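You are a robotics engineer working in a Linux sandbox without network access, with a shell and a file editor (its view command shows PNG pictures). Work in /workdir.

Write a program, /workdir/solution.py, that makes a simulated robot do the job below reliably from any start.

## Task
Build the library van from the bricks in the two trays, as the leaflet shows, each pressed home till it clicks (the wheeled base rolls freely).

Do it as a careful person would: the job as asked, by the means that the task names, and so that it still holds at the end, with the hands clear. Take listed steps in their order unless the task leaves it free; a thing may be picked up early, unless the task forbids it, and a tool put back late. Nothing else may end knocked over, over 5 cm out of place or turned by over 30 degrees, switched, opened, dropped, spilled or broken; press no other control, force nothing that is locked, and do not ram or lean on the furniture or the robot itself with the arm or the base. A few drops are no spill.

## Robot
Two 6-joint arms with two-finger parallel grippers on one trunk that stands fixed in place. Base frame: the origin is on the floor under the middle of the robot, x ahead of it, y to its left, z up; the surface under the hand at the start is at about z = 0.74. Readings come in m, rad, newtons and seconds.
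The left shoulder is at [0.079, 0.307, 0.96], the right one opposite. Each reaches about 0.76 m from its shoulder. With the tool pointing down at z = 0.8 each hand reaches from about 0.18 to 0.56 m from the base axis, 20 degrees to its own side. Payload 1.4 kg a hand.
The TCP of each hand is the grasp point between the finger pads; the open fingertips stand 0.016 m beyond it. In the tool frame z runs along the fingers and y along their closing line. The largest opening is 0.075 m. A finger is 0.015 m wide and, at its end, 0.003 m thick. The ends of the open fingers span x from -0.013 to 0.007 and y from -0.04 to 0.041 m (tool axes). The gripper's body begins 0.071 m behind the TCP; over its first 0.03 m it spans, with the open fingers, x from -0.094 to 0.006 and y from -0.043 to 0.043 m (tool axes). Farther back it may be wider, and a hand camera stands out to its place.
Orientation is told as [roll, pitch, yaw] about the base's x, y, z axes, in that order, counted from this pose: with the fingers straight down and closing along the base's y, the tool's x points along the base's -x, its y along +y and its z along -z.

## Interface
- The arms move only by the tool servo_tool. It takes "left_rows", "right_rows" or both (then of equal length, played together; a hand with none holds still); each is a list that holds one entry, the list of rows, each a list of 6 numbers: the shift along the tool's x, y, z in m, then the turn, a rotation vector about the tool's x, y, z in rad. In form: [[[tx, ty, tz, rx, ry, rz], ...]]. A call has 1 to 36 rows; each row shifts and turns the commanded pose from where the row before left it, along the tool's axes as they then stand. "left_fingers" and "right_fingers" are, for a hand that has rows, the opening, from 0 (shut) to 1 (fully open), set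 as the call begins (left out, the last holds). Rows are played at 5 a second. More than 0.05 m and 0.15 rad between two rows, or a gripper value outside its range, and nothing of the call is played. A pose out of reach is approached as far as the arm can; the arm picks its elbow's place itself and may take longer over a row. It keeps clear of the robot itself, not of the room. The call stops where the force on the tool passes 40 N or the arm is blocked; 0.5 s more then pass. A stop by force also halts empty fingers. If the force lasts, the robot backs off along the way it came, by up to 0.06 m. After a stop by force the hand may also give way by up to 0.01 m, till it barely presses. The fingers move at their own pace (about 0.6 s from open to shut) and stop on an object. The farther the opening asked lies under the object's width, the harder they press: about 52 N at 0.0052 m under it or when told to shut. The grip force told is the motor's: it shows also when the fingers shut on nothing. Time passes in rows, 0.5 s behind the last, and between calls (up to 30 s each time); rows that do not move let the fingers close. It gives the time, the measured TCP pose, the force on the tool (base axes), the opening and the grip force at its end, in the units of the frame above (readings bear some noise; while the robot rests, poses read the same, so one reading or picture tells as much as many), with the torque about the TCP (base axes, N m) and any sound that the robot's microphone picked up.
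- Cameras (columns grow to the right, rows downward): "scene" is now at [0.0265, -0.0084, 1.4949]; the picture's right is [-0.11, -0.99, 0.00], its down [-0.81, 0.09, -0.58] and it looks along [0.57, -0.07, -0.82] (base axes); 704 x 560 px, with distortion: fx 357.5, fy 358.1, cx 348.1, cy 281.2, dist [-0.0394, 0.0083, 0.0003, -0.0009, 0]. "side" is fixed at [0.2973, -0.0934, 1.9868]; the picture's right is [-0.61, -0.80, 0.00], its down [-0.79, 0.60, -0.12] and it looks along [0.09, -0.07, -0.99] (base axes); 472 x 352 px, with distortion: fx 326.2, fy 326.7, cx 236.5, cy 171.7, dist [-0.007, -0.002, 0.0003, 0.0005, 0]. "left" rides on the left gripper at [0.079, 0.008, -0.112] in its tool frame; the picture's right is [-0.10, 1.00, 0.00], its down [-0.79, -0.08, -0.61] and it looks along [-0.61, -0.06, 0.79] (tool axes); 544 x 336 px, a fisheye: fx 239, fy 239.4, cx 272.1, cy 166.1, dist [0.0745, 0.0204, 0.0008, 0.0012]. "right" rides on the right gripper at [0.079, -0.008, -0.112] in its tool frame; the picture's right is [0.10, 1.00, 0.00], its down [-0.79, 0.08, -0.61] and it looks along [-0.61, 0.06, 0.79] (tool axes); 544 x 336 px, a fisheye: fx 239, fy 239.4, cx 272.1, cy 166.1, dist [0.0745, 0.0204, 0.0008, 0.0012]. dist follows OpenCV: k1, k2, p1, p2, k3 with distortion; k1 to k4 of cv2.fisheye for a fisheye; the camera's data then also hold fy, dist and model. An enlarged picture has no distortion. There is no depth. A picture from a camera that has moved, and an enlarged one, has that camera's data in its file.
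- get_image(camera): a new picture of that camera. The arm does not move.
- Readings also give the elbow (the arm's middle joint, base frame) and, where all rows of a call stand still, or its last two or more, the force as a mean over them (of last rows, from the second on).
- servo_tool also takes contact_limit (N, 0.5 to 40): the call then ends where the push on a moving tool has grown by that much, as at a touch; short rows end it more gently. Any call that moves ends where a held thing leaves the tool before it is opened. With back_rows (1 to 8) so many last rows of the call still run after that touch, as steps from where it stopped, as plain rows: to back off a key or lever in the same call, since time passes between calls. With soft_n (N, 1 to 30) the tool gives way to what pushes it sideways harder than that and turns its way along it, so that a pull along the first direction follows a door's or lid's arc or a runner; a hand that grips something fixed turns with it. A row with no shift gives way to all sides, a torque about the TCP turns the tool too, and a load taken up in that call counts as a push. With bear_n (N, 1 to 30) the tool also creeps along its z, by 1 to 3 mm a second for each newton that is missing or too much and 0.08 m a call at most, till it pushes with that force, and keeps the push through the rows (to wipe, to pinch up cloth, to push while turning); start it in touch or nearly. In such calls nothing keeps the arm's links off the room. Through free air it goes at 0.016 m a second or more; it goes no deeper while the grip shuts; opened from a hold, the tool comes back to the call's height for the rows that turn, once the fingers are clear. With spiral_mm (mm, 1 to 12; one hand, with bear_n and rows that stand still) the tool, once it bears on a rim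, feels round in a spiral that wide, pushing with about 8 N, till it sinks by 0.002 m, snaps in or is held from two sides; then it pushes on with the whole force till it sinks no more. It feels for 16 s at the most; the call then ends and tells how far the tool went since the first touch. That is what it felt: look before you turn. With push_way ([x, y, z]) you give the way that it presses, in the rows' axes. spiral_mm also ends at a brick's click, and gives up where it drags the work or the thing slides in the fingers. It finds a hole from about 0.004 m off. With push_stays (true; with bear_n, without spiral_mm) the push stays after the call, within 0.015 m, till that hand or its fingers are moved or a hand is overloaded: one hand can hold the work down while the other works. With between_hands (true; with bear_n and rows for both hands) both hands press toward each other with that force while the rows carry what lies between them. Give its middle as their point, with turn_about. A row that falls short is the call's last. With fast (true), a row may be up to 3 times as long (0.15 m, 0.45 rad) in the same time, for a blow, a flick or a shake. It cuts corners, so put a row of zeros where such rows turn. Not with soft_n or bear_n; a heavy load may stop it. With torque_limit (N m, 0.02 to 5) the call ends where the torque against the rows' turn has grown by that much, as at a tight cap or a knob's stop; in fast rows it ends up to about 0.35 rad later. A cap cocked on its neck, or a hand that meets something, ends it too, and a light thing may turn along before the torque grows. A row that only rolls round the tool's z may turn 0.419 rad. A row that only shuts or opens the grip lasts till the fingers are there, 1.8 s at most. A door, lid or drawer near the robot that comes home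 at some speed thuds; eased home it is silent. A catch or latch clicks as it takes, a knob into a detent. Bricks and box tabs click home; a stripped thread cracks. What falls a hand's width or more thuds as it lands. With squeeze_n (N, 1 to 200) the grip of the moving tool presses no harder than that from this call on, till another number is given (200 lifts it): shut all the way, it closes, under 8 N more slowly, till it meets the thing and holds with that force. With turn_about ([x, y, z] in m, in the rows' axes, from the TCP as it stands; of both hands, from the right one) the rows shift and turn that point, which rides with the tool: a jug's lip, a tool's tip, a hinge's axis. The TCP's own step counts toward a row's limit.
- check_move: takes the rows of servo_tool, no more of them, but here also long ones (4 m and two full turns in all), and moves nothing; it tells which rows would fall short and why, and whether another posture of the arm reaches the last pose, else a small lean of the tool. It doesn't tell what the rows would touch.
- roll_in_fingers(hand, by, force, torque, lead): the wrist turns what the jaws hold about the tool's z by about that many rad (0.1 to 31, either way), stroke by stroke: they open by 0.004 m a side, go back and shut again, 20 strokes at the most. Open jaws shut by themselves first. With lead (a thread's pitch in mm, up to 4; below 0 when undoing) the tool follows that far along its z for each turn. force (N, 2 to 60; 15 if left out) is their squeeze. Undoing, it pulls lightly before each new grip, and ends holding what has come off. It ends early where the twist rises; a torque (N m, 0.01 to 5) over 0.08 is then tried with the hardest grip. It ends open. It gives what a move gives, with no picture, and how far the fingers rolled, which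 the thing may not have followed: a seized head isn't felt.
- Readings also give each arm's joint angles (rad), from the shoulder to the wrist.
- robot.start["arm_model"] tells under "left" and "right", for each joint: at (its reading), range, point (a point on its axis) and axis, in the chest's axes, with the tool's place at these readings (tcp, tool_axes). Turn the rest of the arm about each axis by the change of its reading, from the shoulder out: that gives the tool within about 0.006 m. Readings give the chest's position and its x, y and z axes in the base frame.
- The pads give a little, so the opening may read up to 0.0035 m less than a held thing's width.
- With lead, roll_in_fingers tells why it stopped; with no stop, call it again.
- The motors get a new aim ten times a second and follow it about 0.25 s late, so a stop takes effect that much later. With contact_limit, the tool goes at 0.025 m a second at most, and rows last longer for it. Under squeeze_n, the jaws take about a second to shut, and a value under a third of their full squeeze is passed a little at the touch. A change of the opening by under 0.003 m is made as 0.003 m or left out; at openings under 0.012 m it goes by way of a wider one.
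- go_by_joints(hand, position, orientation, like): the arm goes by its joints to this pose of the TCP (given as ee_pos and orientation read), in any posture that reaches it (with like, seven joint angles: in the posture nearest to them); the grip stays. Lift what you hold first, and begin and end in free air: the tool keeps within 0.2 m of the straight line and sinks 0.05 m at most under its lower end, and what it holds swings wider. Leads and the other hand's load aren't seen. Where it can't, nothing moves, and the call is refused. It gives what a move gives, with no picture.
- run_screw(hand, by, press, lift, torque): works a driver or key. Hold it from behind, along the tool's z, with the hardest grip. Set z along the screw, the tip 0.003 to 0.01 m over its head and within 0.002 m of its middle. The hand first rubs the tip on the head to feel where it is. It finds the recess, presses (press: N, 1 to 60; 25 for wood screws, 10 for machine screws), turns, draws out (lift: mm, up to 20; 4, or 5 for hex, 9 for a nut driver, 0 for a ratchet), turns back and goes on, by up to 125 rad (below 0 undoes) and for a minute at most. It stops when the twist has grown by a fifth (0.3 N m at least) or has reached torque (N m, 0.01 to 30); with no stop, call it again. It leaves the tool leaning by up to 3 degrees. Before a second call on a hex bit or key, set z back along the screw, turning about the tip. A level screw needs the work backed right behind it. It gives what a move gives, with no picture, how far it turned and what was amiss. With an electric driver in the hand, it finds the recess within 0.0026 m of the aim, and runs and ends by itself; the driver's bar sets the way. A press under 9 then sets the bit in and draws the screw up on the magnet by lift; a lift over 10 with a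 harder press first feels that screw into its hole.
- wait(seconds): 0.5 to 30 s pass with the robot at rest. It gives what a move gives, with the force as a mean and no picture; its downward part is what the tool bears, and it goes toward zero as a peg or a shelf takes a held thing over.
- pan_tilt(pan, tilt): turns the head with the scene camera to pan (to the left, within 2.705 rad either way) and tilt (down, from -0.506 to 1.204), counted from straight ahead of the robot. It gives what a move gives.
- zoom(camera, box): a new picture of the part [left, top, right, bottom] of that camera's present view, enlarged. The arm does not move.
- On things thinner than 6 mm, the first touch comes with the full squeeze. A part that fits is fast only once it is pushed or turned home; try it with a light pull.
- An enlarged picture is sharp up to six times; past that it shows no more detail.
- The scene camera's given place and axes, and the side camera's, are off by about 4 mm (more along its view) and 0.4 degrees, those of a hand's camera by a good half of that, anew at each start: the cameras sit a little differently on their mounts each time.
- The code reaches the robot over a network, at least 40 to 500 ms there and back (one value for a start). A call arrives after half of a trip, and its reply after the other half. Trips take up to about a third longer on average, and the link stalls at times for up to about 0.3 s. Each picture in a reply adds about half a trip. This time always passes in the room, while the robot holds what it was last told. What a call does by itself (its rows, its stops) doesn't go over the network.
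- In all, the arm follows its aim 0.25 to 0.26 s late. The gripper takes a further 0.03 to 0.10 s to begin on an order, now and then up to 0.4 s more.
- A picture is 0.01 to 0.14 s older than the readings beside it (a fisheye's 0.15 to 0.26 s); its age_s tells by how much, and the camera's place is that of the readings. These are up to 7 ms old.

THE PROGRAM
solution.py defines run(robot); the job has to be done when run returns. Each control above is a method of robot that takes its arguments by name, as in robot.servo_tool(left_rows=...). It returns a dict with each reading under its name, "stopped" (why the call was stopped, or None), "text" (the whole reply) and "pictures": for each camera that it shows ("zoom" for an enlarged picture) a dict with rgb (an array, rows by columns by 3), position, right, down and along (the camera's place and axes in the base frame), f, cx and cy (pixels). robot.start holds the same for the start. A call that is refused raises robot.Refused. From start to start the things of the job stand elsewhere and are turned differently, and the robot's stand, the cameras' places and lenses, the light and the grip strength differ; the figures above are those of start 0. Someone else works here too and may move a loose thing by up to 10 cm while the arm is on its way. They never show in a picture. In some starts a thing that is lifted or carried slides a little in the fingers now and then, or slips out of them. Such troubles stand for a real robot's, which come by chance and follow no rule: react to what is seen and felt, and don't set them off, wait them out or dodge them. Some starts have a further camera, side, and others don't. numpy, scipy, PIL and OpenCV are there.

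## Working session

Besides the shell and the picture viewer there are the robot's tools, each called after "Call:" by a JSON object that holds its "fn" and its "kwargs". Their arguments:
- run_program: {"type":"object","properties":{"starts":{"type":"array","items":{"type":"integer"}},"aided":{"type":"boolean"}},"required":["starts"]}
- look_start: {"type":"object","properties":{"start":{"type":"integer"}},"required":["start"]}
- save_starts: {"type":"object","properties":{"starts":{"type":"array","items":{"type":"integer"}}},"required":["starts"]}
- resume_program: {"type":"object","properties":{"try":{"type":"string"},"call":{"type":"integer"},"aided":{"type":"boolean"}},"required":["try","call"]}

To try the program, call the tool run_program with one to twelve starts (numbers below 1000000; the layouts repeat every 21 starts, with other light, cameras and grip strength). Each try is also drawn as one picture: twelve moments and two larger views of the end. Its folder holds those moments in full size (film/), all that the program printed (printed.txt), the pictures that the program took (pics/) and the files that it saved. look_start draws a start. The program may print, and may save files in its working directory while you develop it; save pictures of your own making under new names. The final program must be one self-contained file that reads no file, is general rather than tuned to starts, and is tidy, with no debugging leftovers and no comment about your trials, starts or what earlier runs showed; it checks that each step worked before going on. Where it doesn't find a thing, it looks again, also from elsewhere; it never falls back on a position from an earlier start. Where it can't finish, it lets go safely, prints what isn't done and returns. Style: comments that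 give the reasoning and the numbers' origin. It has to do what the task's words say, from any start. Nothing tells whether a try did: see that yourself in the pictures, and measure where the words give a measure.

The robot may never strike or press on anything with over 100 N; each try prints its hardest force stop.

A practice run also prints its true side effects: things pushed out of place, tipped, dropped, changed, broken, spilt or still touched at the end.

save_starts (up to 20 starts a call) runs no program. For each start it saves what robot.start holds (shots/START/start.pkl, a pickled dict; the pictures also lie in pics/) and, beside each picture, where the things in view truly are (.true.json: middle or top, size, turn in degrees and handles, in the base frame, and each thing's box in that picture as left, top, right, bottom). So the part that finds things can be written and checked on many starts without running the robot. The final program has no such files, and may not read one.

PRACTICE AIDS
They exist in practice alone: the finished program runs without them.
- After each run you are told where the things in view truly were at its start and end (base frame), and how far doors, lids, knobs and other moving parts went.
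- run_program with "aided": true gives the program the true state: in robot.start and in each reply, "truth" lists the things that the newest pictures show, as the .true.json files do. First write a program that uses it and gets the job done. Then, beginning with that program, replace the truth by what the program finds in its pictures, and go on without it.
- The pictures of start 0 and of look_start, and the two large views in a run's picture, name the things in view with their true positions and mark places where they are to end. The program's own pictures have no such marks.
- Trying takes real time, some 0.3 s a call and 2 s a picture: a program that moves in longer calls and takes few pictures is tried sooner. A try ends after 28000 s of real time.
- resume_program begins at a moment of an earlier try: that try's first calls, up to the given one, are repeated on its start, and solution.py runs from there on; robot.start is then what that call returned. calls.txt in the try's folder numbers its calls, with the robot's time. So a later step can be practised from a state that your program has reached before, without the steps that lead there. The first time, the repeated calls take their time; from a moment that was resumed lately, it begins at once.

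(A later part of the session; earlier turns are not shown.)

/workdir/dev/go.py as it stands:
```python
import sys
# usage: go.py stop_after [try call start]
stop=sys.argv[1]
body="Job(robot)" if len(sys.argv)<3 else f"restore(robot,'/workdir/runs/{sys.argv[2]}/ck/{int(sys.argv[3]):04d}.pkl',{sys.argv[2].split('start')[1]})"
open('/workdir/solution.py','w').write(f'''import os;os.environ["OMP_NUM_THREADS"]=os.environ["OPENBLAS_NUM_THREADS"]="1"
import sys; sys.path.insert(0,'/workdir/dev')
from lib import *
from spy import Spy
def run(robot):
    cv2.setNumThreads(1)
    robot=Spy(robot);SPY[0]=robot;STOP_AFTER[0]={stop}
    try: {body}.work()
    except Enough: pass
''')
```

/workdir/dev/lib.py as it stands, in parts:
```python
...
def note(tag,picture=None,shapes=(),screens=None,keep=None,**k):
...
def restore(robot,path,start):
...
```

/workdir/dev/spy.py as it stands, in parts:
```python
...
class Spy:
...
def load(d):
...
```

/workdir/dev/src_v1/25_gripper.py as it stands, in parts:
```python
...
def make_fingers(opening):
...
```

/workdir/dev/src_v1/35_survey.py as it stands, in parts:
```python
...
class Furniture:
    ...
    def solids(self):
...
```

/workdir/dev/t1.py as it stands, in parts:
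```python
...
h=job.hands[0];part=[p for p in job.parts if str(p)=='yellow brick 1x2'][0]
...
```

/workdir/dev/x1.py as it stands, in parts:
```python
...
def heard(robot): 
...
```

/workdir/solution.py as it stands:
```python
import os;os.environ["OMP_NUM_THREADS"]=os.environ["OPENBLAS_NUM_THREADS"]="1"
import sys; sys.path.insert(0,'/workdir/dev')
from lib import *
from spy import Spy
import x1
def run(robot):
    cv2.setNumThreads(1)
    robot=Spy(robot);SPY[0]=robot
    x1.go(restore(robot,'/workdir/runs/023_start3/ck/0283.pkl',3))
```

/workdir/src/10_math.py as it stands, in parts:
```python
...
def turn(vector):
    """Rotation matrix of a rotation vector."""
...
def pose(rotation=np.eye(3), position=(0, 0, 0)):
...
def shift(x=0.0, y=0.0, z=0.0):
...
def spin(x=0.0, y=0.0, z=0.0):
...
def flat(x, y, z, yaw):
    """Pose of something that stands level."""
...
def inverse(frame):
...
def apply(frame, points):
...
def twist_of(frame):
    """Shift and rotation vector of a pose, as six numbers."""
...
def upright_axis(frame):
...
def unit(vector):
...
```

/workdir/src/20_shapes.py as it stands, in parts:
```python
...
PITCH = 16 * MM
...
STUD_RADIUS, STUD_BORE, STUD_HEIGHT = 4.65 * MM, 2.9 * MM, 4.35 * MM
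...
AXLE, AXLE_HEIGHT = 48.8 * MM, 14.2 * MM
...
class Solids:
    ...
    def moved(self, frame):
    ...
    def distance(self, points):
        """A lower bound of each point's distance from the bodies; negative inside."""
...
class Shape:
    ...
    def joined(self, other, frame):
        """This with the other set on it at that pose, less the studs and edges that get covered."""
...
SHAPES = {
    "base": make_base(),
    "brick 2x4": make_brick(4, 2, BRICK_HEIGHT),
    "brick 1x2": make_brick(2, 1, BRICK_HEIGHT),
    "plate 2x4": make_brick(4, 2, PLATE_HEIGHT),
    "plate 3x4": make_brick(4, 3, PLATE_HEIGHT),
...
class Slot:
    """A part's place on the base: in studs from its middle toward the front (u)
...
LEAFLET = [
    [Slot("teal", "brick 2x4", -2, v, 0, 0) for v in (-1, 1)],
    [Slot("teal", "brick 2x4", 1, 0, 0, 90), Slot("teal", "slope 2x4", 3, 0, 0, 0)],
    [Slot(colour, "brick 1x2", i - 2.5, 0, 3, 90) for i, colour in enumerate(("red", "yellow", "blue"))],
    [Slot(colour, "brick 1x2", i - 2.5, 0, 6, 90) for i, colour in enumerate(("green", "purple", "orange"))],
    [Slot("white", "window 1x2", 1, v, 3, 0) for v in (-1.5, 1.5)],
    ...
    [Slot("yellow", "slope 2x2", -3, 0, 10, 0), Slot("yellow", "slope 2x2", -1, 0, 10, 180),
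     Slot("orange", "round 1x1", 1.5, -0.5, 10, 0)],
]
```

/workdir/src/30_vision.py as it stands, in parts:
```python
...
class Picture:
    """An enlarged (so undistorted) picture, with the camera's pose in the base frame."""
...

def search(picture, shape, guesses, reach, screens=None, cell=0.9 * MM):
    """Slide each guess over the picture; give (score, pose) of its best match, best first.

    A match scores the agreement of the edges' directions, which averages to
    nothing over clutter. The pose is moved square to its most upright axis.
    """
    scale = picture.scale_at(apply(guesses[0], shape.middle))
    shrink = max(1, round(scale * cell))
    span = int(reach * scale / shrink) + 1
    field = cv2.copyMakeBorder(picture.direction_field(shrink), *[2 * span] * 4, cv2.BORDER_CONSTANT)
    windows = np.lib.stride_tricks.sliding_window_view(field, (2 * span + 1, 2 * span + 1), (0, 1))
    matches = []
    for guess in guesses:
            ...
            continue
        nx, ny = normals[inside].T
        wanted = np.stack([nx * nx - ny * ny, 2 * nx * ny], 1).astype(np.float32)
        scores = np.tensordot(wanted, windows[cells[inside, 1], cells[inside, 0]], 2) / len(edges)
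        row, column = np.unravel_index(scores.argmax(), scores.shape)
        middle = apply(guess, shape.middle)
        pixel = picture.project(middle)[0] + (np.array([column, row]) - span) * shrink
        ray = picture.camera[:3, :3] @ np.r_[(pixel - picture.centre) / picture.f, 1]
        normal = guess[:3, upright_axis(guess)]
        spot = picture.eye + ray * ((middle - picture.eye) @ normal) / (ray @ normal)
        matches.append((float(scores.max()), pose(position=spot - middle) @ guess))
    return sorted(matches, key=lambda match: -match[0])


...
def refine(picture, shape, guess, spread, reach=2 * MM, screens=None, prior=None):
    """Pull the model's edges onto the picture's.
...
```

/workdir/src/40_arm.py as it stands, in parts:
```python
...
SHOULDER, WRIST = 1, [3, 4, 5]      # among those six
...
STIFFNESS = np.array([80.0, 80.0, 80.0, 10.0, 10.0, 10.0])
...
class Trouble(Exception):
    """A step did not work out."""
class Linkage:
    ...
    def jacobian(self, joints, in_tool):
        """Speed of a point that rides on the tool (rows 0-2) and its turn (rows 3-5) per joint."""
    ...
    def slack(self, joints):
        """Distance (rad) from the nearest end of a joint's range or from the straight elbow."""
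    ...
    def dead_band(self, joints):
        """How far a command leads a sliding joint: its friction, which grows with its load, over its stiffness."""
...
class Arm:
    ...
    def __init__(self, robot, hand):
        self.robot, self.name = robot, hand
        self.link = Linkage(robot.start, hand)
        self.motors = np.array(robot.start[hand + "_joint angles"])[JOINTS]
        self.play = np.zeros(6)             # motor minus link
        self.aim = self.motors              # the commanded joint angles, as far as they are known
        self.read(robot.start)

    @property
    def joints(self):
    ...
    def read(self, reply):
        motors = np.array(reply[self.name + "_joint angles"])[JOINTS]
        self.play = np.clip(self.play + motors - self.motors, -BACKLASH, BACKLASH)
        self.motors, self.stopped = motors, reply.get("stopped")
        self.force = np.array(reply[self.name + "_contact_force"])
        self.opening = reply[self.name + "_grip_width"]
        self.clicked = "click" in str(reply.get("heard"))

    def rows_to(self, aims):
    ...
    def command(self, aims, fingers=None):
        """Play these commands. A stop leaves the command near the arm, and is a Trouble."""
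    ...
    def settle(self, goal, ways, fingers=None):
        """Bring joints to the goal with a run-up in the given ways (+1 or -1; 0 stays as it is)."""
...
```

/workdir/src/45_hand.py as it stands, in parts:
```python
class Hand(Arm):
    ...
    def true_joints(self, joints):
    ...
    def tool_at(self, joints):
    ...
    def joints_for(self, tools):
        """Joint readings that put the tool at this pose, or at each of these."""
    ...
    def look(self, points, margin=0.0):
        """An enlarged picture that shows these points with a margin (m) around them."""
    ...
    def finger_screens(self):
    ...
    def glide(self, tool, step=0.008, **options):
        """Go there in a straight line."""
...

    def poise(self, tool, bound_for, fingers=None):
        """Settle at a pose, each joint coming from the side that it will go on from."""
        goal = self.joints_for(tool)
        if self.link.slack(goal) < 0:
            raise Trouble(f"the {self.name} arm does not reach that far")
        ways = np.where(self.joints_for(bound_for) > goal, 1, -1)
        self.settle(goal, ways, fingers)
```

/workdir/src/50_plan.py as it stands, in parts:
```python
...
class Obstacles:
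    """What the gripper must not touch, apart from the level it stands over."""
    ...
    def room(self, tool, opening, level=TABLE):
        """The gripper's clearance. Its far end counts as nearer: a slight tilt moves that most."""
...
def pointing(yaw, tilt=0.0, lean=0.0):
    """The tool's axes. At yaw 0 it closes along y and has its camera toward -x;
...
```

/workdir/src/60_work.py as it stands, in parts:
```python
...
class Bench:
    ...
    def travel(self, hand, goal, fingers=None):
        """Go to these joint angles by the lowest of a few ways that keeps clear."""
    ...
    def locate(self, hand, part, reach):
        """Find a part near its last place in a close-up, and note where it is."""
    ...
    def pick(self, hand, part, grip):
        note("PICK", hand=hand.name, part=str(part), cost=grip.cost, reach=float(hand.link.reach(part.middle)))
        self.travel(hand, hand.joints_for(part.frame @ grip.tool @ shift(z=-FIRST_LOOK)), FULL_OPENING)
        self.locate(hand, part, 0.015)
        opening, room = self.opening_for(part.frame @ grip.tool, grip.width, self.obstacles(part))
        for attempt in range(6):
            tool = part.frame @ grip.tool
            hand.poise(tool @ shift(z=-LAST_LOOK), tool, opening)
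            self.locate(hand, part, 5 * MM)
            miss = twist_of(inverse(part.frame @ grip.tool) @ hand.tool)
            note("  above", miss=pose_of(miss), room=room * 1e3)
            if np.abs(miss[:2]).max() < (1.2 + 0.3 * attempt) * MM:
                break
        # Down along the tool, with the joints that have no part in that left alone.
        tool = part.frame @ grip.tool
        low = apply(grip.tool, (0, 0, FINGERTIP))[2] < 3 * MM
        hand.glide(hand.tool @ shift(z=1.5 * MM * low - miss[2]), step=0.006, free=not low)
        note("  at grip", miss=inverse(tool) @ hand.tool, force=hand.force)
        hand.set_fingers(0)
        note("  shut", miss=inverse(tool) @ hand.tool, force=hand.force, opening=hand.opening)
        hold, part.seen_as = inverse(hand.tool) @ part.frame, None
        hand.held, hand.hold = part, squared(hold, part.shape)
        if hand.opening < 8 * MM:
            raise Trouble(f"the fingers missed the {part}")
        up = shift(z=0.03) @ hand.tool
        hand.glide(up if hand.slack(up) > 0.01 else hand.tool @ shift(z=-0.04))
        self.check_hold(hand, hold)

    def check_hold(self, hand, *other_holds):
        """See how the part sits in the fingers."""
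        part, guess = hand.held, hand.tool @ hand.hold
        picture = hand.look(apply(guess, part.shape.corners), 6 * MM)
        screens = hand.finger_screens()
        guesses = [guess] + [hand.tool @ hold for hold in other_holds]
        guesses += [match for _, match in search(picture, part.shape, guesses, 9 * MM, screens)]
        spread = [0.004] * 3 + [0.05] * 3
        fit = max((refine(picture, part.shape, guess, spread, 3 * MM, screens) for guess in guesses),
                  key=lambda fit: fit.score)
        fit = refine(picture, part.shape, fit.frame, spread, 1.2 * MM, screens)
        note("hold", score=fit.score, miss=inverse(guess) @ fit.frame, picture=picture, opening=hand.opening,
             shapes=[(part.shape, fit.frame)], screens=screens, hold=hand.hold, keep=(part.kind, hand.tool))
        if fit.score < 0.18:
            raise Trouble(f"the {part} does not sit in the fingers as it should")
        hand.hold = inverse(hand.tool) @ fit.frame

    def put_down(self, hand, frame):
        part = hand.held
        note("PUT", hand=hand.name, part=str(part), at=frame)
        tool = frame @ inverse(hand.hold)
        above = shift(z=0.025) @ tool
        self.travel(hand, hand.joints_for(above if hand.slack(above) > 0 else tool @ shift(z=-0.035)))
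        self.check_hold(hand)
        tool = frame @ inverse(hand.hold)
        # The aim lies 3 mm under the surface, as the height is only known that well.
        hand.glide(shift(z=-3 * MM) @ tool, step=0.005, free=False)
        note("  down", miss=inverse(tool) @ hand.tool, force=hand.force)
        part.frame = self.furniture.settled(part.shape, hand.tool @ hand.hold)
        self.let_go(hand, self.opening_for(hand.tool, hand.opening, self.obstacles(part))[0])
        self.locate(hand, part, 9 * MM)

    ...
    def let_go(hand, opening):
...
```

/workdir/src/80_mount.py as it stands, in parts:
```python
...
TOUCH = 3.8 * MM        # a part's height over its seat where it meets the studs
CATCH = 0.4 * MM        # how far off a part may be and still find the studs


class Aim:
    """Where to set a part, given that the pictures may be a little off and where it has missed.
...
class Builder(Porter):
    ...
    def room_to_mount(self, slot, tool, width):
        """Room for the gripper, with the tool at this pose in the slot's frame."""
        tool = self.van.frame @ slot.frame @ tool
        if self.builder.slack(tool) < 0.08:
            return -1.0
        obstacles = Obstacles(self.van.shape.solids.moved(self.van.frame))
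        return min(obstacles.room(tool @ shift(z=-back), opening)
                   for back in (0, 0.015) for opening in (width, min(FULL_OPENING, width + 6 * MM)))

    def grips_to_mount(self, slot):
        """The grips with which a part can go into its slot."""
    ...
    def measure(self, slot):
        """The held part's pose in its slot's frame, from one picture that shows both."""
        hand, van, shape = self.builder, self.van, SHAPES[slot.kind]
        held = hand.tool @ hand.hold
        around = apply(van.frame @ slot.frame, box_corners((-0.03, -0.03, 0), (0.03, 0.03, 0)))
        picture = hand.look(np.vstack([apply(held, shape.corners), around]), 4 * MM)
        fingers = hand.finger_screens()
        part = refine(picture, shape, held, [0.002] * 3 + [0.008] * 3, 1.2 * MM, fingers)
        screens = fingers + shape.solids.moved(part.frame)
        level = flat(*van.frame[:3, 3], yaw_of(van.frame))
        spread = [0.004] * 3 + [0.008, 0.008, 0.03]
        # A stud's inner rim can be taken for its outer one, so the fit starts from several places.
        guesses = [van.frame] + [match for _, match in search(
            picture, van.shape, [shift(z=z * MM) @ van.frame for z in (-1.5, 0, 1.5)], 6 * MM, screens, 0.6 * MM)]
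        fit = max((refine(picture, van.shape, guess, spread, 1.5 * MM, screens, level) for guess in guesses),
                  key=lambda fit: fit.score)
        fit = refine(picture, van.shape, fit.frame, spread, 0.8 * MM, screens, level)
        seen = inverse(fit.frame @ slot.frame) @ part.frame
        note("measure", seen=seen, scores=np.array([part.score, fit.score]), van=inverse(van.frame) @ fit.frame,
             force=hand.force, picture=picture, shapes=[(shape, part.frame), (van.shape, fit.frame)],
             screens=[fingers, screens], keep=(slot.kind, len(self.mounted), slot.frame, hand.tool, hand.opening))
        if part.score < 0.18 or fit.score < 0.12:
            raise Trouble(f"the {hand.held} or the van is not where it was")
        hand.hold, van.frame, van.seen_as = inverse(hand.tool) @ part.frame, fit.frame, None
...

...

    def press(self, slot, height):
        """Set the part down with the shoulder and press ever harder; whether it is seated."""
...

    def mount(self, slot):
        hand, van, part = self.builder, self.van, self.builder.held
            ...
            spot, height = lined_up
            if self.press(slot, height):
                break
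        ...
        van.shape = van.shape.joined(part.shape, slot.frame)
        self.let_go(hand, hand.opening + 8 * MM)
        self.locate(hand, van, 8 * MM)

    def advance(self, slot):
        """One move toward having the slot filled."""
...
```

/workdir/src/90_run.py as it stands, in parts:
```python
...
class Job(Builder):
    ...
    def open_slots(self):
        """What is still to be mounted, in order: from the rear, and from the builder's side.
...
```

```bash
cd /workdir && cat > dev/t2.py <<'E'
import sys;sys.path.insert(0,'/workdir/dev')
from lib import *
import pickle,json,glob
def keeps(d):
    with open(d+'/keep.pkl','rb') as f:
        while 1:
            try: yield pickle.load(f)
            except EOFError: return
from spy import load
def pic(d,L,n,camera):
    data=dict(L[n][2]['pictures']['zoom']);data['rgb']=cv2.imread(f'{d}/pics/{PIC[d][n]}')[:,:,::-1].copy()
    return Picture(data,camera)
PIC={}
def index(d):
    L=load(d);fs=sorted([f for f in os.listdir(d+'/pics') if f.endswith('zoom.png')],key=lambda f:int(f.split('_')[0]))
    ns=[i for i,x in enumerate(L) if x[0]=='zoom'];PIC[d]=dict(zip(ns,fs));return L
import os
def van_at(d,count):
    for f in sorted(glob.glob(d+'/ck/*.pkl')):
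        S=pickle.load(open(f,'rb'))
        if len(S['mounted'])==count:
            v=SHAPES['base']
            for i in S['mounted']: s=[s for st in LEAFLET for s in st][i];v=v.joined(SHAPES[s.kind],s.frame)
            return v
if __name__=='__main__':
  for d in sys.argv[1:]:
    L=index(d);K=[k for k in keeps(d) if k['tag']=='measure'];last={}
    for k in K: last[k['keep'][1]]=k
    for c,k in last.items():
        kind,_,sf,tool,op=k['keep'];P=pic(d,L,k['n'],k['camera']);pf,vf=k['frames'];van=van_at(d,c)
        fing=make_fingers(op).solids.moved(tool)
        f=refine(P,SHAPES[kind],pf,[0.002]*3+[0.008]*3,1.2*MM,fing+van.bodies.moved(vf@shift(z=-1.5*MM)))
        a=twist_of(inverse(vf@sf)@pf);b=twist_of(inverse(vf@sf)@f.frame)
        print('%-11s'%kind,k['n'],(a[:3]*1e3).round(1),(a[3:]/DEG).round(1),'->',(b[:3]*1e3).round(1),(b[3:]/DEG).round(1),'%.2f %.2f'%(k['k']['scores'][0],f.score),(inverse(tool)@pf)[0,:2].round())
E
python dev/t2.py runs/023_start3 runs/023_start5
```

```text
brick 2x4   90 [ 0.2 -0.2  0.2] [-0.   0.2 -0. ] -> [ 0.2 -0.2  0.2] [-0.   0.2 -0. ] 0.52 0.52 [0. 1.]
brick 2x4   137 [-0.1 -0.   0.2] [1.  0.2 0. ] -> [-0.1 -0.   0.2] [1.  0.2 0. ] 0.47 0.52 [0. 1.]
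brick 2x4   204 [ 0.2 -0.6 -0. ] [ 1.  -0.4 -0.1] -> [ 0.2 -0.6 -0.1] [ 0.9 -0.3 -0.1] 0.41 0.46 [0. 1.]
slope 2x4   280 [-0.7  0.2 -0.8] [0.2 1.7 0. ] -> [-0.7  0.2 -0.8] [0.2 1.7 0. ] 0.43 0.50 [-1. -0.]
brick 1x2   357 [-0.3 -0.  -0.1] [-0.4  0.5  0.6] -> [-0.3 -0.  -0.1] [-0.4  0.5  0.6] 0.44 0.45 [1. 0.]
brick 1x2   407 [-0.  -0.5 -0. ] [ 0.2 -0.  -0.1] -> [-0.  -0.4 -0. ] [ 0.2 -0.  -0.1] 0.34 0.42 [-0.  1.]
brick 1x2   468 [ 0.2 -0.1 -1. ] [ 1.2 -0.  -0.9] -> [ 0.1 -0.2 -1.1] [ 1.2 -0.  -0.8] 0.30 0.38 [-0.  1.]
brick 1x2   530 [-0.1  0.7 -0.3] [-1.  -1.   0.1] -> [-0.1  0.7 -0.3] [-1. -1.  0.] 0.48 0.48 [ 0. -1.]
brick 1x2   593 [ 0.  -0.2 -0. ] [ 0.5 -0.4  0.9] -> [ 0.1 -0.2 -0.1] [ 0.5 -0.4  0.9] 0.33 0.41 [-0.  1.]
brick 1x2   667 [ 0.2  0.  -0.6] [ 1.6 -0.3  0.8] -> [ 0.2 -0.1 -0.7] [ 1.5 -0.3  0.8] 0.34 0.43 [-0.  1.]
window 1x2  708 [ 0.6 -0.1 -0.2] [-0.   1.1  0.2] -> [ 0.6  0.1 -0.3] [0.3 1.2 0.2] 0.47 0.49 [-1. -0.]
window 1x2  752 [-0.4 -0.4 -0.4] [ 0.1 -0.1  0.1] -> [-0.4 -0.3 -0.3] [ 0.  -0.1  0.1] 0.52 0.50 [-0.  1.]
window 1x4  797 [ 0.1  0.6 -0.6] [ 0.1 -0.7  0.1] -> [ 0.1  0.6 -0.6] [ 0.1 -0.7  0.1] 0.41 0.51 [ 0. -1.]
window 1x4  871 [ 0.  -0.7 -0. ] [1.7 0.1 0.2] -> [ 0.1 -0.7 -0. ] [1.7 0.  0.2] 0.36 0.51 [-0.  1.]
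brick 2x4   141 [0.1 0.2 0.1] [-0.2  0.2  0.2] -> [0.1 0.2 0.1] [-0.2  0.2  0.2] 0.57 0.57 [ 0. -1.]
brick 2x4   186 [0.  0.  0.2] [-0.8 -0.4 -0. ] -> [0.  0.1 0.2] [-0.8 -0.4 -0. ] 0.51 0.57 [ 0. -1.]
brick 2x4   291 [-0.1  0.6 -0.8] [0.2 0.3 0.2] -> [-0.1  0.6 -0.7] [0.1 0.3 0.2] 0.53 0.52 [ 0. -1.]
slope 2x4   364 [-0.   0.  -0.1] [-0.5  0.3  0. ] -> [-0.  0. -0.] [-0.5  0.3  0. ] 0.42 0.49 [-1. -0.]
brick 1x2   410 [ 0.4  0.  -0.4] [ 0.1 -0.6 -1.2] -> [ 0.4  0.  -0.4] [ 0.1 -0.6 -1.2] 0.45 0.45 [-1. -0.]
brick 1x2   470 [ 0.2 -0.2  0.2] [ 0.6  0.4 -0.6] -> [ 0.1 -0.3  0.1] [ 0.6  0.4 -0.6] 0.34 0.39 [0. 1.]
brick 1x2   521 [0.1 0.2 0.4] [ 0.  -0.2  1.2] -> [0.1 0.3 0.5] [ 0.  -0.2  1.2] 0.29 0.35 [0. 1.]
brick 1x2   570 [-0.1  0.9 -0.9] [ 0.5 -0.4 -0.8] -> [-0.1  0.8 -0.8] [ 0.6 -0.5 -0.8] 0.49 0.49 [-0. -1.]
brick 1x2   682 [ 0.1 -0.3 -0.2] [ 0.3  0.3 -0.3] -> [-0.  -0.5 -0.5] [ 0.3  0.4 -0.3] 0.33 0.39 [0. 1.]
brick 1x2   719 [-0.1 -0.2 -0.4] [1. 0. 1.] -> [-0.2 -0.4 -0.7] [1.  0.1 1. ] 0.33 0.40 [-0.  1.]
window 1x2  772 [ 0.6  0.  -0.8] [0.1 0.5 0.5] -> [ 0.5 -0.1 -0.8] [-0.1  0.7  0.5] 0.42 0.40 [-1. -0.]
window 1x2  834 [ 0.7 -0.1 -0.8] [-0.8  0.5 -0.5] -> [ 0.7 -0.  -0.7] [-0.7  0.5 -0.4] 0.43 0.42 [-1.  0.]
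window 1x4  930 [ 0.1  0.6 -0.8] [ 0.   0.4 -0.2] -> [ 0.1  0.5 -0.7] [-0.1  0.5 -0.2] 0.42 0.49 [ 0. -1.]
window 1x4  991 [-0.1 -0.7 -0.6] [ 1.5 -0.  -0.2] -> [-0.1 -0.7 -0.6] [ 1.5 -0.  -0.2] 0.33 0.46 [0. 1.]
```

```bash
cd /workdir && cat >> dev/t1.py <<'E'
print('straight',h.link.straight,h.link.limits[2])
print(L[410][2]['text'][:300]);rows=np.array(L[410][1]['left_rows'][0]);print(rows.shape);print((rows*1e3).round(1))
q=np.array(L[408][2]['left_joint angles'])[JOINTS];T=h.tool_at(q)
print(h.joints_for(T@shift(z=0.0254)))
import glob
for d in sorted(glob.glob('runs/02[23]*')):
    M=load(d);print(d,min(x[2][s+'_joint angles'][3] for x in M if x[0]=='servo_tool' for s in('left','right')),[ (i,x[2]['text'][:120]) for i,x in enumerate(M) if x[0]=='servo_tool' and not x[2]['text'].startswith('time')][:3])
E
python dev/t1.py | tail -25; grep -h "at grip" runs/023*/notes.txt | sed 's/.*miss=\[//; s/\].*//' | awk '{if ($1*$1+$2*$2>6 || $3*$3>6) print}' | tr '\n' ';'; grep -h "at grip" runs/023*/notes.txt | wc -l
```

```text
time: 742.8
left_ee_pos: [0.7039, 0.3593, 0.7599]
left_orientation: [-0.188, -0.737, 0.994]
left_contact_force: [-7.4, -0.4, 1.2]
left_torque: [0.03, 0.02, 0.01]
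left_grip_width: 0.0322
left_grasp_force: 0.0
left_joint angles: [-0.019, 1.435, 0.0, 0.475, 0.606, 2.028, 0.752]
left_elbow: [0.342, 0.30
(9, 6)
[[ 14.4   9.8  12.3 -25.7  29.4  20.7]
 [ -0.8   1.    5.3   2.7   4.5   2.6]
 [ -0.2  -0.2   6.2   0.4   0.2  -0.4]
 [ -0.3  -0.2   6.1   0.4   0.1  -0.4]
 [ -0.2  -0.2   4.5   0.4   0.   -0.3]
 [ -0.1  -0.1   1.6   0.1  -0.   -0.1]
 [  0.    0.    0.    0.    0.    0. ]
 [  0.    0.    0.    0.    0.    0. ]
 [-13.  -10.2 -11.1  18.2 -32.2 -21.2]]
[-0.025  1.44   0.513  0.568  2.03   0.753]
runs/022_start1 0.606 []
runs/023_start1 0.405 []
runs/023_start2 0.494 []
runs/023_start3 0.567 []
runs/023_start5 0.394 []
-2.8 3.0 -2.8 -0.7 -0.6 -0.0;3.4 -0.8 1.1 0.0 0.5 0.0;-4.1 -5.3 -8.6 0.2 -0.0 0.4;1.7 0.8 3.0 -0.3 0.2 -0.0;-2.9 0.3 -0.2 0.2 -0.3 -0.1;-4.1 -1.9 -1.9 0.4 -0.4 -0.3;-4.7 0.4 -0.5 -0.2 -0.3 -0.2;2.6 -0.2 -0.0 0.4 0.2 0.1;0.7 -2.5 -0.2 0.2 -0.1 0.1;-2.9 -1.1 -3.4 0.4 -0.1 -0.2;-0.9 -2.5 -4.9 0.8 -0.8 -0.0;2.6 -1.3 -0.2 0.6 0.7 0.0;-1.0 2.7 -0.9 -0.4 0.0 0.1;-2.0 3.9 -7.4 -1.0 -0.3 -0.0;79
```

```bash
cd /workdir && python - <<'E'
def sub(p,*pairs):
    s=open(p).read()
    for a,b in zip(pairs[::2],pairs[1::2]):
        assert s.count(a)==1,(p,a,s.count(a))
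        s=s.replace(a,b)
    open(p,'w').write(s)
open('dev/ed.py','w').write('''def sub(p,*pairs):
    p='/workdir/src/'+p;s=open(p).read()
    for a,b in zip(pairs[::2],pairs[1::2]):
        assert s.count(a)==1,(p,a,s.count(a))
        s=s.replace(a,b)
    open(p,'w').write(s)
def between(p,start,end,new):
    p='/workdir/src/'+p;s=open(p).read()
    assert s.count(start)==1,(p,start,s.count(start))
    i=s.index(start);j=len(s) if end is None else s.index(end,i+1)
    open(p,'w').write(s[:i]+new+s[j:])
''')
import sys;sys.path.insert(0,'dev')
from ed import *
sub('20_shapes.py','''     Slot("orange", "round 1x1", 1.5, -0.5, 10, 0)],
]
''','''     Slot("orange", "round 1x1", 1.5, -0.5, 10, 0)],
]


def studs_under(slot):
    """The studs that hold a part, in its own frame."""
    studs = [apply(other.frame, SHAPES[other.kind].studs) for step in LEAFLET for other in step]
    studs = apply(inverse(slot.frame), np.vstack(studs + [SHAPES["base"].studs]))
    return studs[(np.abs(studs) < (*SHAPES[slot.kind].high[:2], MM)).all(1)]
''')
sub('30_vision.py','''def search(picture, shape, guesses, reach, screens=None, cell=0.9 * MM):''','''def search(picture, shape, guesses, reach, screens=None, cell=0.9 * MM, lying=True):''',
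'''nothing over clutter. The pose is moved square to its most upright axis.''','''nothing over clutter. The pose is moved along the level it is lying on, or
    else square to the line of sight.''',
'''        normal = guess[:3, upright_axis(guess)]''','''        normal = guess[:3, upright_axis(guess)] if lying else ray''')
sub('40_arm.py','''        self.aim = self.motors              # the commanded joint angles, as far as they are known
''','''        self.aim = self.motors              # the commanded joint angles, as far as they are known
        self.clicks = 0                     # a brick clicks as it latches, and pops if it comes loose again
''','''        self.clicked = "click" in str(reply.get("heard"))
''','''        heard = str(reply.get("heard"))
        self.clicks += heard.count("click") - heard.count("pop")
        if reply.get("heard"): note("HEARD", what=heard)
''')
between('45_hand.py','    def poise(',None,'''    def poise(self, tool, bound_for, fingers=None):
        """Settle at a pose, each joint coming from the side that it will go on from."""
        goal = self.joints_for(tool)
        if self.link.slack(goal) < 0:
            raise Trouble(f"the {self.name} arm does not reach that far")
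        ways = np.where(self.joints_for(bound_for) > goal, 1, -1)
        self.settle(goal, ways, fingers)

    def touch(self, point, drop):
        """Lower a point that rides on the tool by the shoulder alone, so that it ends with a light push."""
        aim = self.aim.copy()
        lever = -self.link.jacobian(self.true_joints(self.joints), point)[2, SHOULDER]
        aim[SHOULDER] = self.motors[SHOULDER] + drop / lever + self.link.dead_band(self.joints)[SHOULDER] + 0.006
        self.command(list(np.linspace(self.aim, aim, 8)[1:]) + [aim])

    def presses(self, point, forces):
        """Push straight down with that point, by each of these forces in turn."""
        touching = self.aim.copy()
        per_newton = -self.link.jacobian(self.true_joints(self.joints), point)[2] / STIFFNESS
        for force in forces:
            pushing = touching + force * per_newton
            self.command(list(np.linspace(self.aim, pushing, 5)[1:]) + [pushing] * 4)
            note("  press", n=force, force=self.force)
            yield force

    def relax(self):
        """Take the push away. The joints spring back as it goes, so this takes two rounds."""
        for share in (0.8, 1):
            self.command(list(np.linspace(self.aim, self.aim + share * (self.motors - self.aim), 5)[1:]))
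''')
sub('60_work.py','''        hand.glide(hand.tool @ shift(z=1.5 * MM * low - miss[2]), step=0.006, free=not low)
        note("  at grip", miss=inverse(tool) @ hand.tool, force=hand.force)
''','''        hand.glide(hand.tool @ shift(z=MM * low - miss[2]), step=0.006, free=not low)
        for attempt in range(4):
            miss = (inverse(tool) @ hand.tool)[:3, 3]
            note("  at grip", miss=inverse(tool) @ hand.tool, force=hand.force)
            if (np.abs(miss) < np.array([3, 4, 2.5]) * MM + 0.7 * attempt * MM).all():
                break
            hand.glide(tool, step=0.002, free=not low)
        else:
            raise Trouble(f"the {hand.name} hand does not get to the {part}")
''')
between('60_work.py','    def check_hold(','    def put_down(','''    def check_hold(self, hand, *other_holds):
        """See how the part sits in the fingers. Between the pads it can only slide and tip."""
        part, tool = hand.held, hand.tool
        picture = hand.look(apply(tool @ hand.hold, part.shape.corners), 8 * MM)
        screens, middle = hand.finger_screens(), apply(hand.hold, part.shape.middle)
        sight = unit((middle - hand.mount[:3, 3]) * (1, 0, 1))
        tipped = [shift(*middle + sight * depth * MM) @ spin(y=tip * DEG) @ shift(*-middle) @ hand.hold
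                  for depth in (-10, -5, 0, 5, 10) for tip in (-20, -10, 0, 10, 20)]
        guesses = [tool @ hold for hold in (hand.hold, *other_holds)]
        guesses += [match for _, match in search(picture, part.shape, list(tool @ tipped), 0.012, screens,
                                                 lying=False)[:4]]
        spread = [0.004] * 3 + [0.06] * 3
        fit = max((refine(picture, part.shape, guess, spread, 3 * MM, screens) for guess in guesses),
                  key=lambda fit: fit.score)
        fit = refine(picture, part.shape, fit.frame, spread, 1.2 * MM, screens)
        note("hold", score=fit.score, miss=inverse(tool @ hand.hold) @ fit.frame, picture=picture, opening=hand.opening,
             shapes=[(part.shape, fit.frame)], screens=screens, hold=hand.hold, keep=(part.kind, hand.tool))
        if fit.score < 0.2:
            raise Trouble(f"the {part} does not sit in the fingers as it should")
        hand.hold = inverse(tool) @ fit.frame

''')
sub('80_mount.py','''        obstacles = Obstacles(self.van.shape.solids.moved(self.van.frame))
        return min(obstacles.room(tool @ shift(z=-back), opening)
                   for back in (0, 0.015) for''','''        obstacles = Obstacles(self.van.shape.solids.moved(self.van.frame))
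        # Beside a plate the tips are level with its seat; it is enough that it gets halfway there.
        lowest = 2 * MM * slot.kind.startswith("plate")
        return min(obstacles.room(tool @ shift(z=-back), opening)
                   for back in (lowest, 0.015) for''',
'''        part = refine(picture, shape, held, [0.002] * 3 + [0.008] * 3, 1.2 * MM, fingers)
''','''        part = refine(picture, shape, held, [0.002] * 3 + [0.008] * 3, 1.2 * MM,
                      fingers + van.shape.bodies.moved(shift(z=-2 * MM) @ van.frame))
''',
'''CATCH = 0.4 * MM        # how far off a part may be and still find the studs
''','''CATCH = 0.4 * MM        # how far off a part may be and still find the studs
CLUTCH = 3.0            # N that it takes for each stud
HARDEST = 33.0          # N; at 40 the arm stops by itself
''')
between('80_mount.py','    def press(','    def mount(','''    def sink(self, slot, height):
        """Set the held part down and press; whether it has gone over its studs.

        A part that has found them yields to about 2.4 mm over its seat and then
        drops; one that has missed them stays at 3.4 mm or more.
        """
        hand, least = self.builder, CLUTCH * len(studs_under(slot)) + 3
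        hand.touch(hand.hold[:3, 3], height - 3 * MM)
        for force in hand.presses(hand.hold[:3, 3], (least, min(1.5 * least, HARDEST))):
            height = self.measure(slot)[2, 3]
            if height < 1.2 * MM or height > 3.3 * MM:
                break
        hand.relax()
        return height < 2.9 * MM

    def pressing_places(self, slot):
        """(pose in the van's frame, opening) for the fingertips on a part's free studs.

        First over the middle of the studs that hold it, then toward their corners.
        """
        hand, van, places = self.builder, self.van, []
        studs = apply(inverse(slot.frame), van.shape.studs)
        studs = studs[SHAPES[slot.kind].box.distance(studs) < 0]
        studs = studs[studs[:, 2] > 2 * MM] + (0, 0, STUD_HEIGHT)
        obstacles = Obstacles(van.shape.solids)
        middles = {tuple(((a + b) / 2).round(4)) for a in studs for b in studs}
        for middle, yaw, apart in itertools.product(middles, range(0, 360, 90), (PITCH, 0)):
            axes = pose(pointing(yaw * DEG), middle)
            # A tip lies across one stud, or bridges the gap between two.
            tips = [apply(inverse(axes), studs)[:, :2] - (0, side * apart / 2) for side in (-1, 1)]
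            tips = [near[(np.abs(near) < (9 * MM, MM)).all(1), 0] for near in tips]
            tool, opening = slot.frame @ axes @ shift(z=-FINGERTIP), max(0, apart - FINGER[0, 1])
            if (all(len(near) and abs(near.mean()) < MM for near in tips) and hand.slack(van.frame @ tool) > 0.08
                    and obstacles.room(tool @ shift(z=-3 * MM), opening, 0) > 2 * MM):
                roll = abs(hand.joints_for(van.frame @ tool)[5] - hand.joints[5])
                places.append((np.array(middle[:2]), (roll + (apart == 0)) * MM, tool, opening))
        holding = studs_under(slot)[:, :2]
        targets = [holding.mean(0)] + [0.4 * holding.mean(0) + 0.6 * holding[(holding @ way).argmax()]
                                       for way in ((1, 0.9), (-1, -0.9), (1, -0.9), (-1, 0.9))]
        chosen = [np.argmin([np.linalg.norm(middle - target) + cost for middle, cost, *_ in places])
                  for target in targets if places]
        return [places[index][2:] for index in dict.fromkeys(chosen)]

    def unlatched(self):
        return len(self.mounted) - sum(hand.clicks for hand in self.hands)

    def press_on(self, slot, tool, opening):
        """Press with the fingertips, harder and harder until nothing is left unlatched."""
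        hand, van = self.builder, self.van
        note("FINISH", slot=str(slot), at=inverse(slot.frame) @ tool, opening=opening)
        self.travel(hand, hand.joints_for(van.frame @ tool @ shift(z=-0.022)), opening)
        for attempt in range(4):
            self.locate(hand, van, 6 * MM)
            miss = (inverse(van.frame @ tool) @ hand.tool)[:3, 3]
            note("  over", miss=miss * 1e3)
            if miss[2] > -0.016 and np.abs(miss[:2]).max() < (1.2 + 0.4 * attempt) * MM:
                break
            hand.poise(van.frame @ tool @ shift(z=-0.009), van.frame @ tool)
        hand.glide(van.frame @ tool, step=0.004, free=False)
        hand.touch((0, 0, FINGERTIP), 0)
        # Behind an axle, more than this would tip the van up.
        hardest = HARDEST if abs(tool[0, 3]) < AXLE else 24
        least = min(CLUTCH * len(studs_under(slot)) + 3, hardest - 4)
        for _ in hand.presses((0, 0, FINGERTIP), (least, (least + hardest) / 2, hardest)):
            if self.unlatched() <= 0:
                break
        hand.relax()
        hand.glide(hand.tool @ shift(z=-0.022))

    def latch(self):
        """Press on the mounted parts, the newest first, until each has clicked.

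        A part that is held is mostly a little tilted and goes down without
        latching. Under the fingertips it is free to lie flat.
        """
        for age, slot in enumerate(reversed(self.mounted)):
            if self.unlatched() > 0:
                for tool, opening in self.pressing_places(slot)[:1 if age else None]:
                    if self.unlatched() > 0:
                        self.press_on(slot, tool, opening)
        note("LATCHED", left=self.unlatched())
        self.builder.clicks += self.unlatched()

''')
sub('80_mount.py','if self.press(slot, height):','if self.sink(slot, height):',
'''        self.let_go(hand, hand.opening + 8 * MM)
        self.locate(hand, van, 8 * MM)
''','''        self.let_go(hand, hand.opening + 8 * MM)
        self.locate(hand, van, 8 * MM)
        self.latch()
''')
E
cat > dev/t3.py <<'E'
import sys;sys.path.insert(0,'/workdir/dev')
from lib import *
import time
class R: pass
job=restore(R(),'runs/023_start3/ck/0283.pkl',3)
for s in job.open_slots():
    t=time.time();g=job.grips_to_mount(s)
    job.van.shape=job.van.shape.joined(SHAPES[s.kind],s.frame);job.mounted.append(s)
    P=job.pressing_places(s)
    print('%-34s'%s,len(studs_under(s)),len(g),[('%.1f'%x.cost,round(x.width*1e3)) for x in g[:5:2]],[(tuple(int(round(v*1e3)) for v in (inverse(s.frame)@p)[:2,3]),round(o*1e3)) for p,o in P],'%.1fs'%(time.time()-t))
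print([(str(s),len(job.pressing_places(s))) for s in job.mounted])
E
cd dev && python t3.py 2>&1 | tail -20 || true; cd .. ; python dev/t3.py; rm -f notes.txt dev/notes.txt
```

```text
Traceback (most recent call last):
  File "/workdir/dev/t3.py", line 5, in <module>
    job=restore(R(),'runs/023_start3/ck/0283.pkl',3)
  File "/workdir/dev/lib.py", line 37, in restore
    S=_pk.load(open(path,'rb'));robot.start=_pk.load(open(f'/workdir/shots/{start%21}/start.pkl','rb'))
               ~~~~^^^^^^^^^^^
FileNotFoundError: [Errno 2] No such file or directory: 'runs/023_start3/ck/0283.pkl'
red brick 1x2 at (-2.5, 0)         2 22 [('0.2', 32), ('0.2', 16), ('0.2', 32)] [((0, 0), 13), ((8, 0), 0), ((-8, 0), 0)] 0.1s
yellow brick 1x2 at (-1.5, 0)      2 4 [('0.3', 32), ('2.7', 32)] [((0, 0), 13), ((8, 0), 0), ((-8, 0), 0)] 0.1s
blue brick 1x2 at (-0.5, 0)        2 4 [('0.3', 32), ('2.7', 32)] [((0, 0), 13), ((8, 0), 0), ((-8, 0), 0)] 0.1s
green brick 1x2 at (-2.5, 0)       2 22 [('0.2', 32), ('0.2', 32), ('0.2', 16)] [((0, 0), 13), ((8, 0), 0), ((-8, 0), 0)] 0.1s
purple brick 1x2 at (-1.5, 0)      2 4 [('0.3', 32), ('2.7', 32)] [((0, 0), 13), ((8, 0), 0), ((-8, 0), 0)] 0.1s
orange brick 1x2 at (-0.5, 0)      2 4 [('0.3', 32), ('2.7', 32)] [((0, 0), 13), ((8, 0), 0), ((-8, 0), 0)] 0.1s
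white window 1x2 at (1, 1.5)       2 10 [('0.0', 16), ('0.2', 16), ('0.2', 16)] [((0, 0), 0), ((8, 0), 0), ((-8, 0), 0)] 0.1s
white window 1x2 at (1, -1.5)      2 12 [('0.0', 16), ('0.2', 16), ('0.2', 16)] [((0, 0), 0), ((8, 0), 0), ((-8, 0), 0)] 0.1s
white window 1x4 at (-3.5, 0)      4 12 [('0.0', 64), ('0.0', 64), ('0.2', 64)] [((0, 0), 13), ((16, 0), 13), ((-16, 0), 13)] 0.1s
white window 1x4 at (2.5, 0)       4 2 [('1.1', 64)] [((0, 0), 13), ((16, 0), 13), ((-16, 0), 13)] 0.1s
teal plate 2x4 at (-2, 1)          5 2 [('2.5', 64)] [((-8, -8), 0), ((16, -8), 0), ((-16, -8), 13), ((-16, 0), 13)] 0.2s
teal plate 2x4 at (-2, -1)         5 2 [('2.8', 64)] [((-8, 8), 0), ((16, 8), 0), ((-16, 0), 13), ((-16, 8), 13)] 0.2s
white plate 3x4 at (1.5, 0)        8 20 [('2.0', 64), ('2.0', 64), ('2.2', 64)] [((0, -8), 13), ((16, 8), 13), ((-16, -8), 13), ((16, -8), 13), ((-16, 8), 13)] 0.3s
yellow slope 2x2 at (-3, 0)        4 6 [('0.2', 32), ('0.3', 32), ('0.3', 32)] [((-8, 0), 13), ((-8, -8), 0), ((-8, 8), 0)] 0.1s
yellow slope 2x2 at (-1, 0)        4 6 [('0.2', 32), ('0.3', 32), ('0.3', 32)] [((-8, 0), 13), ((-8, -8), 0), ((-8, 8), 0)] 0.1s
orange round 1x1 at (1.5, -0.5)    1 1080 [('0.2', 15), ('0.2', 15), ('0.2', 15)] [((0, 0), 0)] 0.3s
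[('teal brick 2x4 at (-2, 1)', 0), ('teal brick 2x4 at (-2, -1)', 0), ('teal brick 2x4 at (1, 0)', 0), ('teal slope 2x4 at (3, 0)', 0), ('red brick 1x2 at (-2.5, 0)', 0), ('yellow brick 1x2 at (-1.5, 0)', 0), ('blue brick 1x2 at (-0.5, 0)', 0), ('green brick 1x2 at (-2.5, 0)', 0), ('purple brick 1x2 at (-1.5, 0)', 0), ('orange brick 1x2 at (-0.5, 0)', 0), ('white window 1x2 at (1, 1.5)', 0), ('white window 1x2 at (1, -1.5)', 0), ('white window 1x4 at (-3.5, 0)', 0), ('white window 1x4 at (2.5, 0)', 0), ('teal plate 2x4 at (-2, 1)', 3), ('teal plate 2x4 at (-2, -1)', 3), ('white plate 3x4 at (1.5, 0)', 5), ('yellow slope 2x2 at (-3, 0)', 3), ('yellow slope 2x2 at (-1, 0)', 3), ('orange round 1x1 at (1.5, -0.5)', 1)]
```

```bash
cd /workdir && python dev/go.py 99
```

```text
(no output)
```

Call:
{"fn": "run_program", "kwargs": {"starts": [3,7]}}

```text
start 3: the program ran to its end; ended at 1720 s after 1029 calls; force stops 0; side effects: none; picture: runs/025_start3/film.png
truly, at the start (base frame, m): black wheeled base middle [0.51, 0.001, 0.758], turned -91.0 degrees; teal two-by-four brick middle [0.285, -0.397, 0.752], turned -103.0 degrees; teal two-by-four brick middle [0.576, -0.271, 0.758], turned 135.0 degrees; teal two-by-four brick middle [0.382, -0.026, 0.752], turned 30.0 degrees; teal two-by-four sloped brick middle [0.495, -0.118, 0.752], turned 162.0 degrees; red one-by-two brick middle [0.573, 0.391, 0.758], turned -9.0 degrees; yellow one-by-two brick middle [0.51, 0.373, 0.758], turned -24.0 degrees; blue one-by-two brick middle [0.617, 0.083, 0.752], turned 75.0 degrees; green one-by-two brick middle [0.387, 0.041, 0.752], turned 15.0 degrees; purple one-by-two brick middle [0.575, -0.423, 0.758], turned -24.0 degrees; orange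 one-by-two brick middle [0.341, 0.36, 0.758], turned -35.0 degrees; white one-by-two window frame middle [0.313, -0.005, 0.761], turned 120.0 degrees; white one-by-two window frame middle [0.28, -0.173, 0.761], turned -123.0 degrees; white one-by-four window frame middle [0.609, -0.068, 0.761], turned -17.0 degrees; white one-by-four window frame middle [0.468, -0.313, 0.767], turned -58.0 degrees; teal two-by-four building plate middle [0.544, 0.492, 0.745], turned -149.0 degrees
truly, at the end (base frame, m): black wheeled base middle [0.366, -0.129, 0.758], turned -58.0 degrees; teal two-by-four brick middle [0.37, -0.165, 0.784], turned -58.0 degrees; teal two-by-four brick middle [0.358, -0.116, 0.784], turned 32.0 degrees; teal two-by-four brick middle [0.397, -0.148, 0.784], turned -58.0 degrees; teal two-by-four sloped brick middle [0.341, -0.089, 0.784], turned 122.0 degrees; red one-by-two brick middle [0.387, -0.163, 0.803], turned 32.0 degrees; yellow one-by-two brick middle [0.379, -0.15, 0.803], turned 32.0 degrees; blue one-by-two brick middle [0.371, -0.136, 0.803], turned 32.0 degrees; green one-by-two brick middle [0.387, -0.163, 0.822], turned -148.0 degrees; purple one-by-two brick middle [0.379, -0.15, 0.822], turned -148.0 degrees; orange one-by-two brick middle [0.371, -0.136, 0.822], turned -148.0 degrees; white one-by-two window frame middle [0.337, -0.129, 0.812], turned 121.0 degrees; white one-by-two window frame middle [0.378, -0.103, 0.813], turned 121.0 degrees; white one-by-four window frame middle [0.345, -0.095, 0.813], turned -148.0 degrees; white one-by-four window frame middle [0.396, -0.177, 0.813], turned -148.0 degrees; teal two-by-four building plate middle [0.544, 0.492, 0.745], turned -149.0 degrees
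Not done: the teal plate 2x4 at (-2, 1).
Not done: the teal plate 2x4 at (-2, -1).
Not done: the white plate 3x4 at (1.5, 0).
Not done: the yellow slope 2x2 at (-3, 0).
Not done: the yellow slope 2x2 at (-1, 0).
Not done: the orange round 1x1 at (1.5, -0.5).

start 7: the program ran to its end; ended at 627 s after 364 calls; force stops 0; side effects: none; picture: runs/025_start7/film.png
truly, at the start (base frame, m): black wheeled base middle [0.509, -0.059, 0.758], turned -57.0 degrees; teal two-by-four brick middle [0.452, -0.501, 0.758], turned -104.0 degrees; teal two-by-four brick middle [0.485, -0.335, 0.758], turned 157.0 degrees; teal two-by-four brick middle [0.379, 0.197, 0.758], turned 134.0 degrees; teal two-by-four sloped brick middle [0.611, -0.315, 0.758], turned -132.0 degrees; red one-by-two brick middle [0.353, 0.418, 0.752], turned 105.0 degrees; yellow one-by-two brick middle [0.585, 0.076, 0.758], turned -4.0 degrees; blue one-by-two brick middle [0.267, 0.121, 0.752], turned 112.0 degrees; green one-by-two brick middle [0.301, -0.558, 0.752], turned -15.0 degrees; purple one-by-two brick middle [0.36, -0.249, 0.752], turned 156.0 degrees; orange one-by-two brick middle [0.382, 0.082, 0.758], turned 179.0 degrees; white one-by-two window frame middle [0.302, -0.314, 0.761], turned -136.0 degrees; white one-by-two window frame middle [0.287, -0.398, 0.761], turned -117.0 degrees; white one-by-four window frame middle [0.541, -0.336, 0.767], turned 92.0 degrees; white one-by-four window frame middle [0.449, -0.185, 0.761], turned -32.0 degrees; teal two-by-four building plate middle [0.271, 0.377, 0.745], turned 83.0 degrees
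truly, at the end (base frame, m): black wheeled base middle [0.37, -0.19, 0.758], turned -70.0 degrees; teal two-by-four brick middle [0.366, -0.225, 0.784], turned -70.0 degrees; teal two-by-four brick middle [0.396, -0.215, 0.784], turned -70.0 degrees; teal two-by-four brick middle [0.364, -0.175, 0.784], turned 20.0 degrees; teal two-by-four sloped brick middle [0.353, -0.145, 0.784], turned 110.0 degrees; red one-by-two brick middle [0.383, -0.228, 0.803], turned -160.0 degrees; yellow one-by-two brick middle [0.585, 0.076, 0.758], turned -4.0 degrees; blue one-by-two brick middle [0.267, 0.121, 0.752], turned 112.0 degrees; green one-by-two brick middle [0.301, -0.558, 0.752], turned -15.0 degrees; purple one-by-two brick middle [0.399, -0.341, 0.758], turned 149.0 degrees; orange one-by-two brick middle [0.382, 0.082, 0.758], turned 179.0 degrees; white one-by-two window frame middle [0.302, -0.314, 0.761], turned -136.0 degrees; white one-by-two window frame middle [0.287, -0.398, 0.761], turned -117.0 degrees; white one-by-four window frame middle [0.541, -0.336, 0.767], turned 92.0 degrees; white one-by-four window frame middle [0.445, -0.402, 0.767], turned 60.0 degrees; teal two-by-four building plate middle [0.271, 0.377, 0.745], turned 83.0 degrees
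Not done: the yellow brick 1x2 at (-1.5, 0).
Not done: the blue brick 1x2 at (-0.5, 0).
Not done: the green brick 1x2 at (-2.5, 0).
Not done: the purple brick 1x2 at (-1.5, 0).
Not done: the orange brick 1x2 at (-0.5, 0).
Not done: the white window 1x2 at (1, 1.5).
Not done: the white window 1x2 at (1, -1.5).
Not done: the white window 1x4 at (-3.5, 0).
Not done: the white window 1x4 at (2.5, 0).
Not done: the teal plate 2x4 at (-2, 1).
Not done: the teal plate 2x4 at (-2, -1).
Not done: the white plate 3x4 at (1.5, 0).
Not done: the yellow slope 2x2 at (-3, 0).
Not done: the yellow slope 2x2 at (-1, 0).
Not done: the orange round 1x1 at (1.5, -0.5).
```

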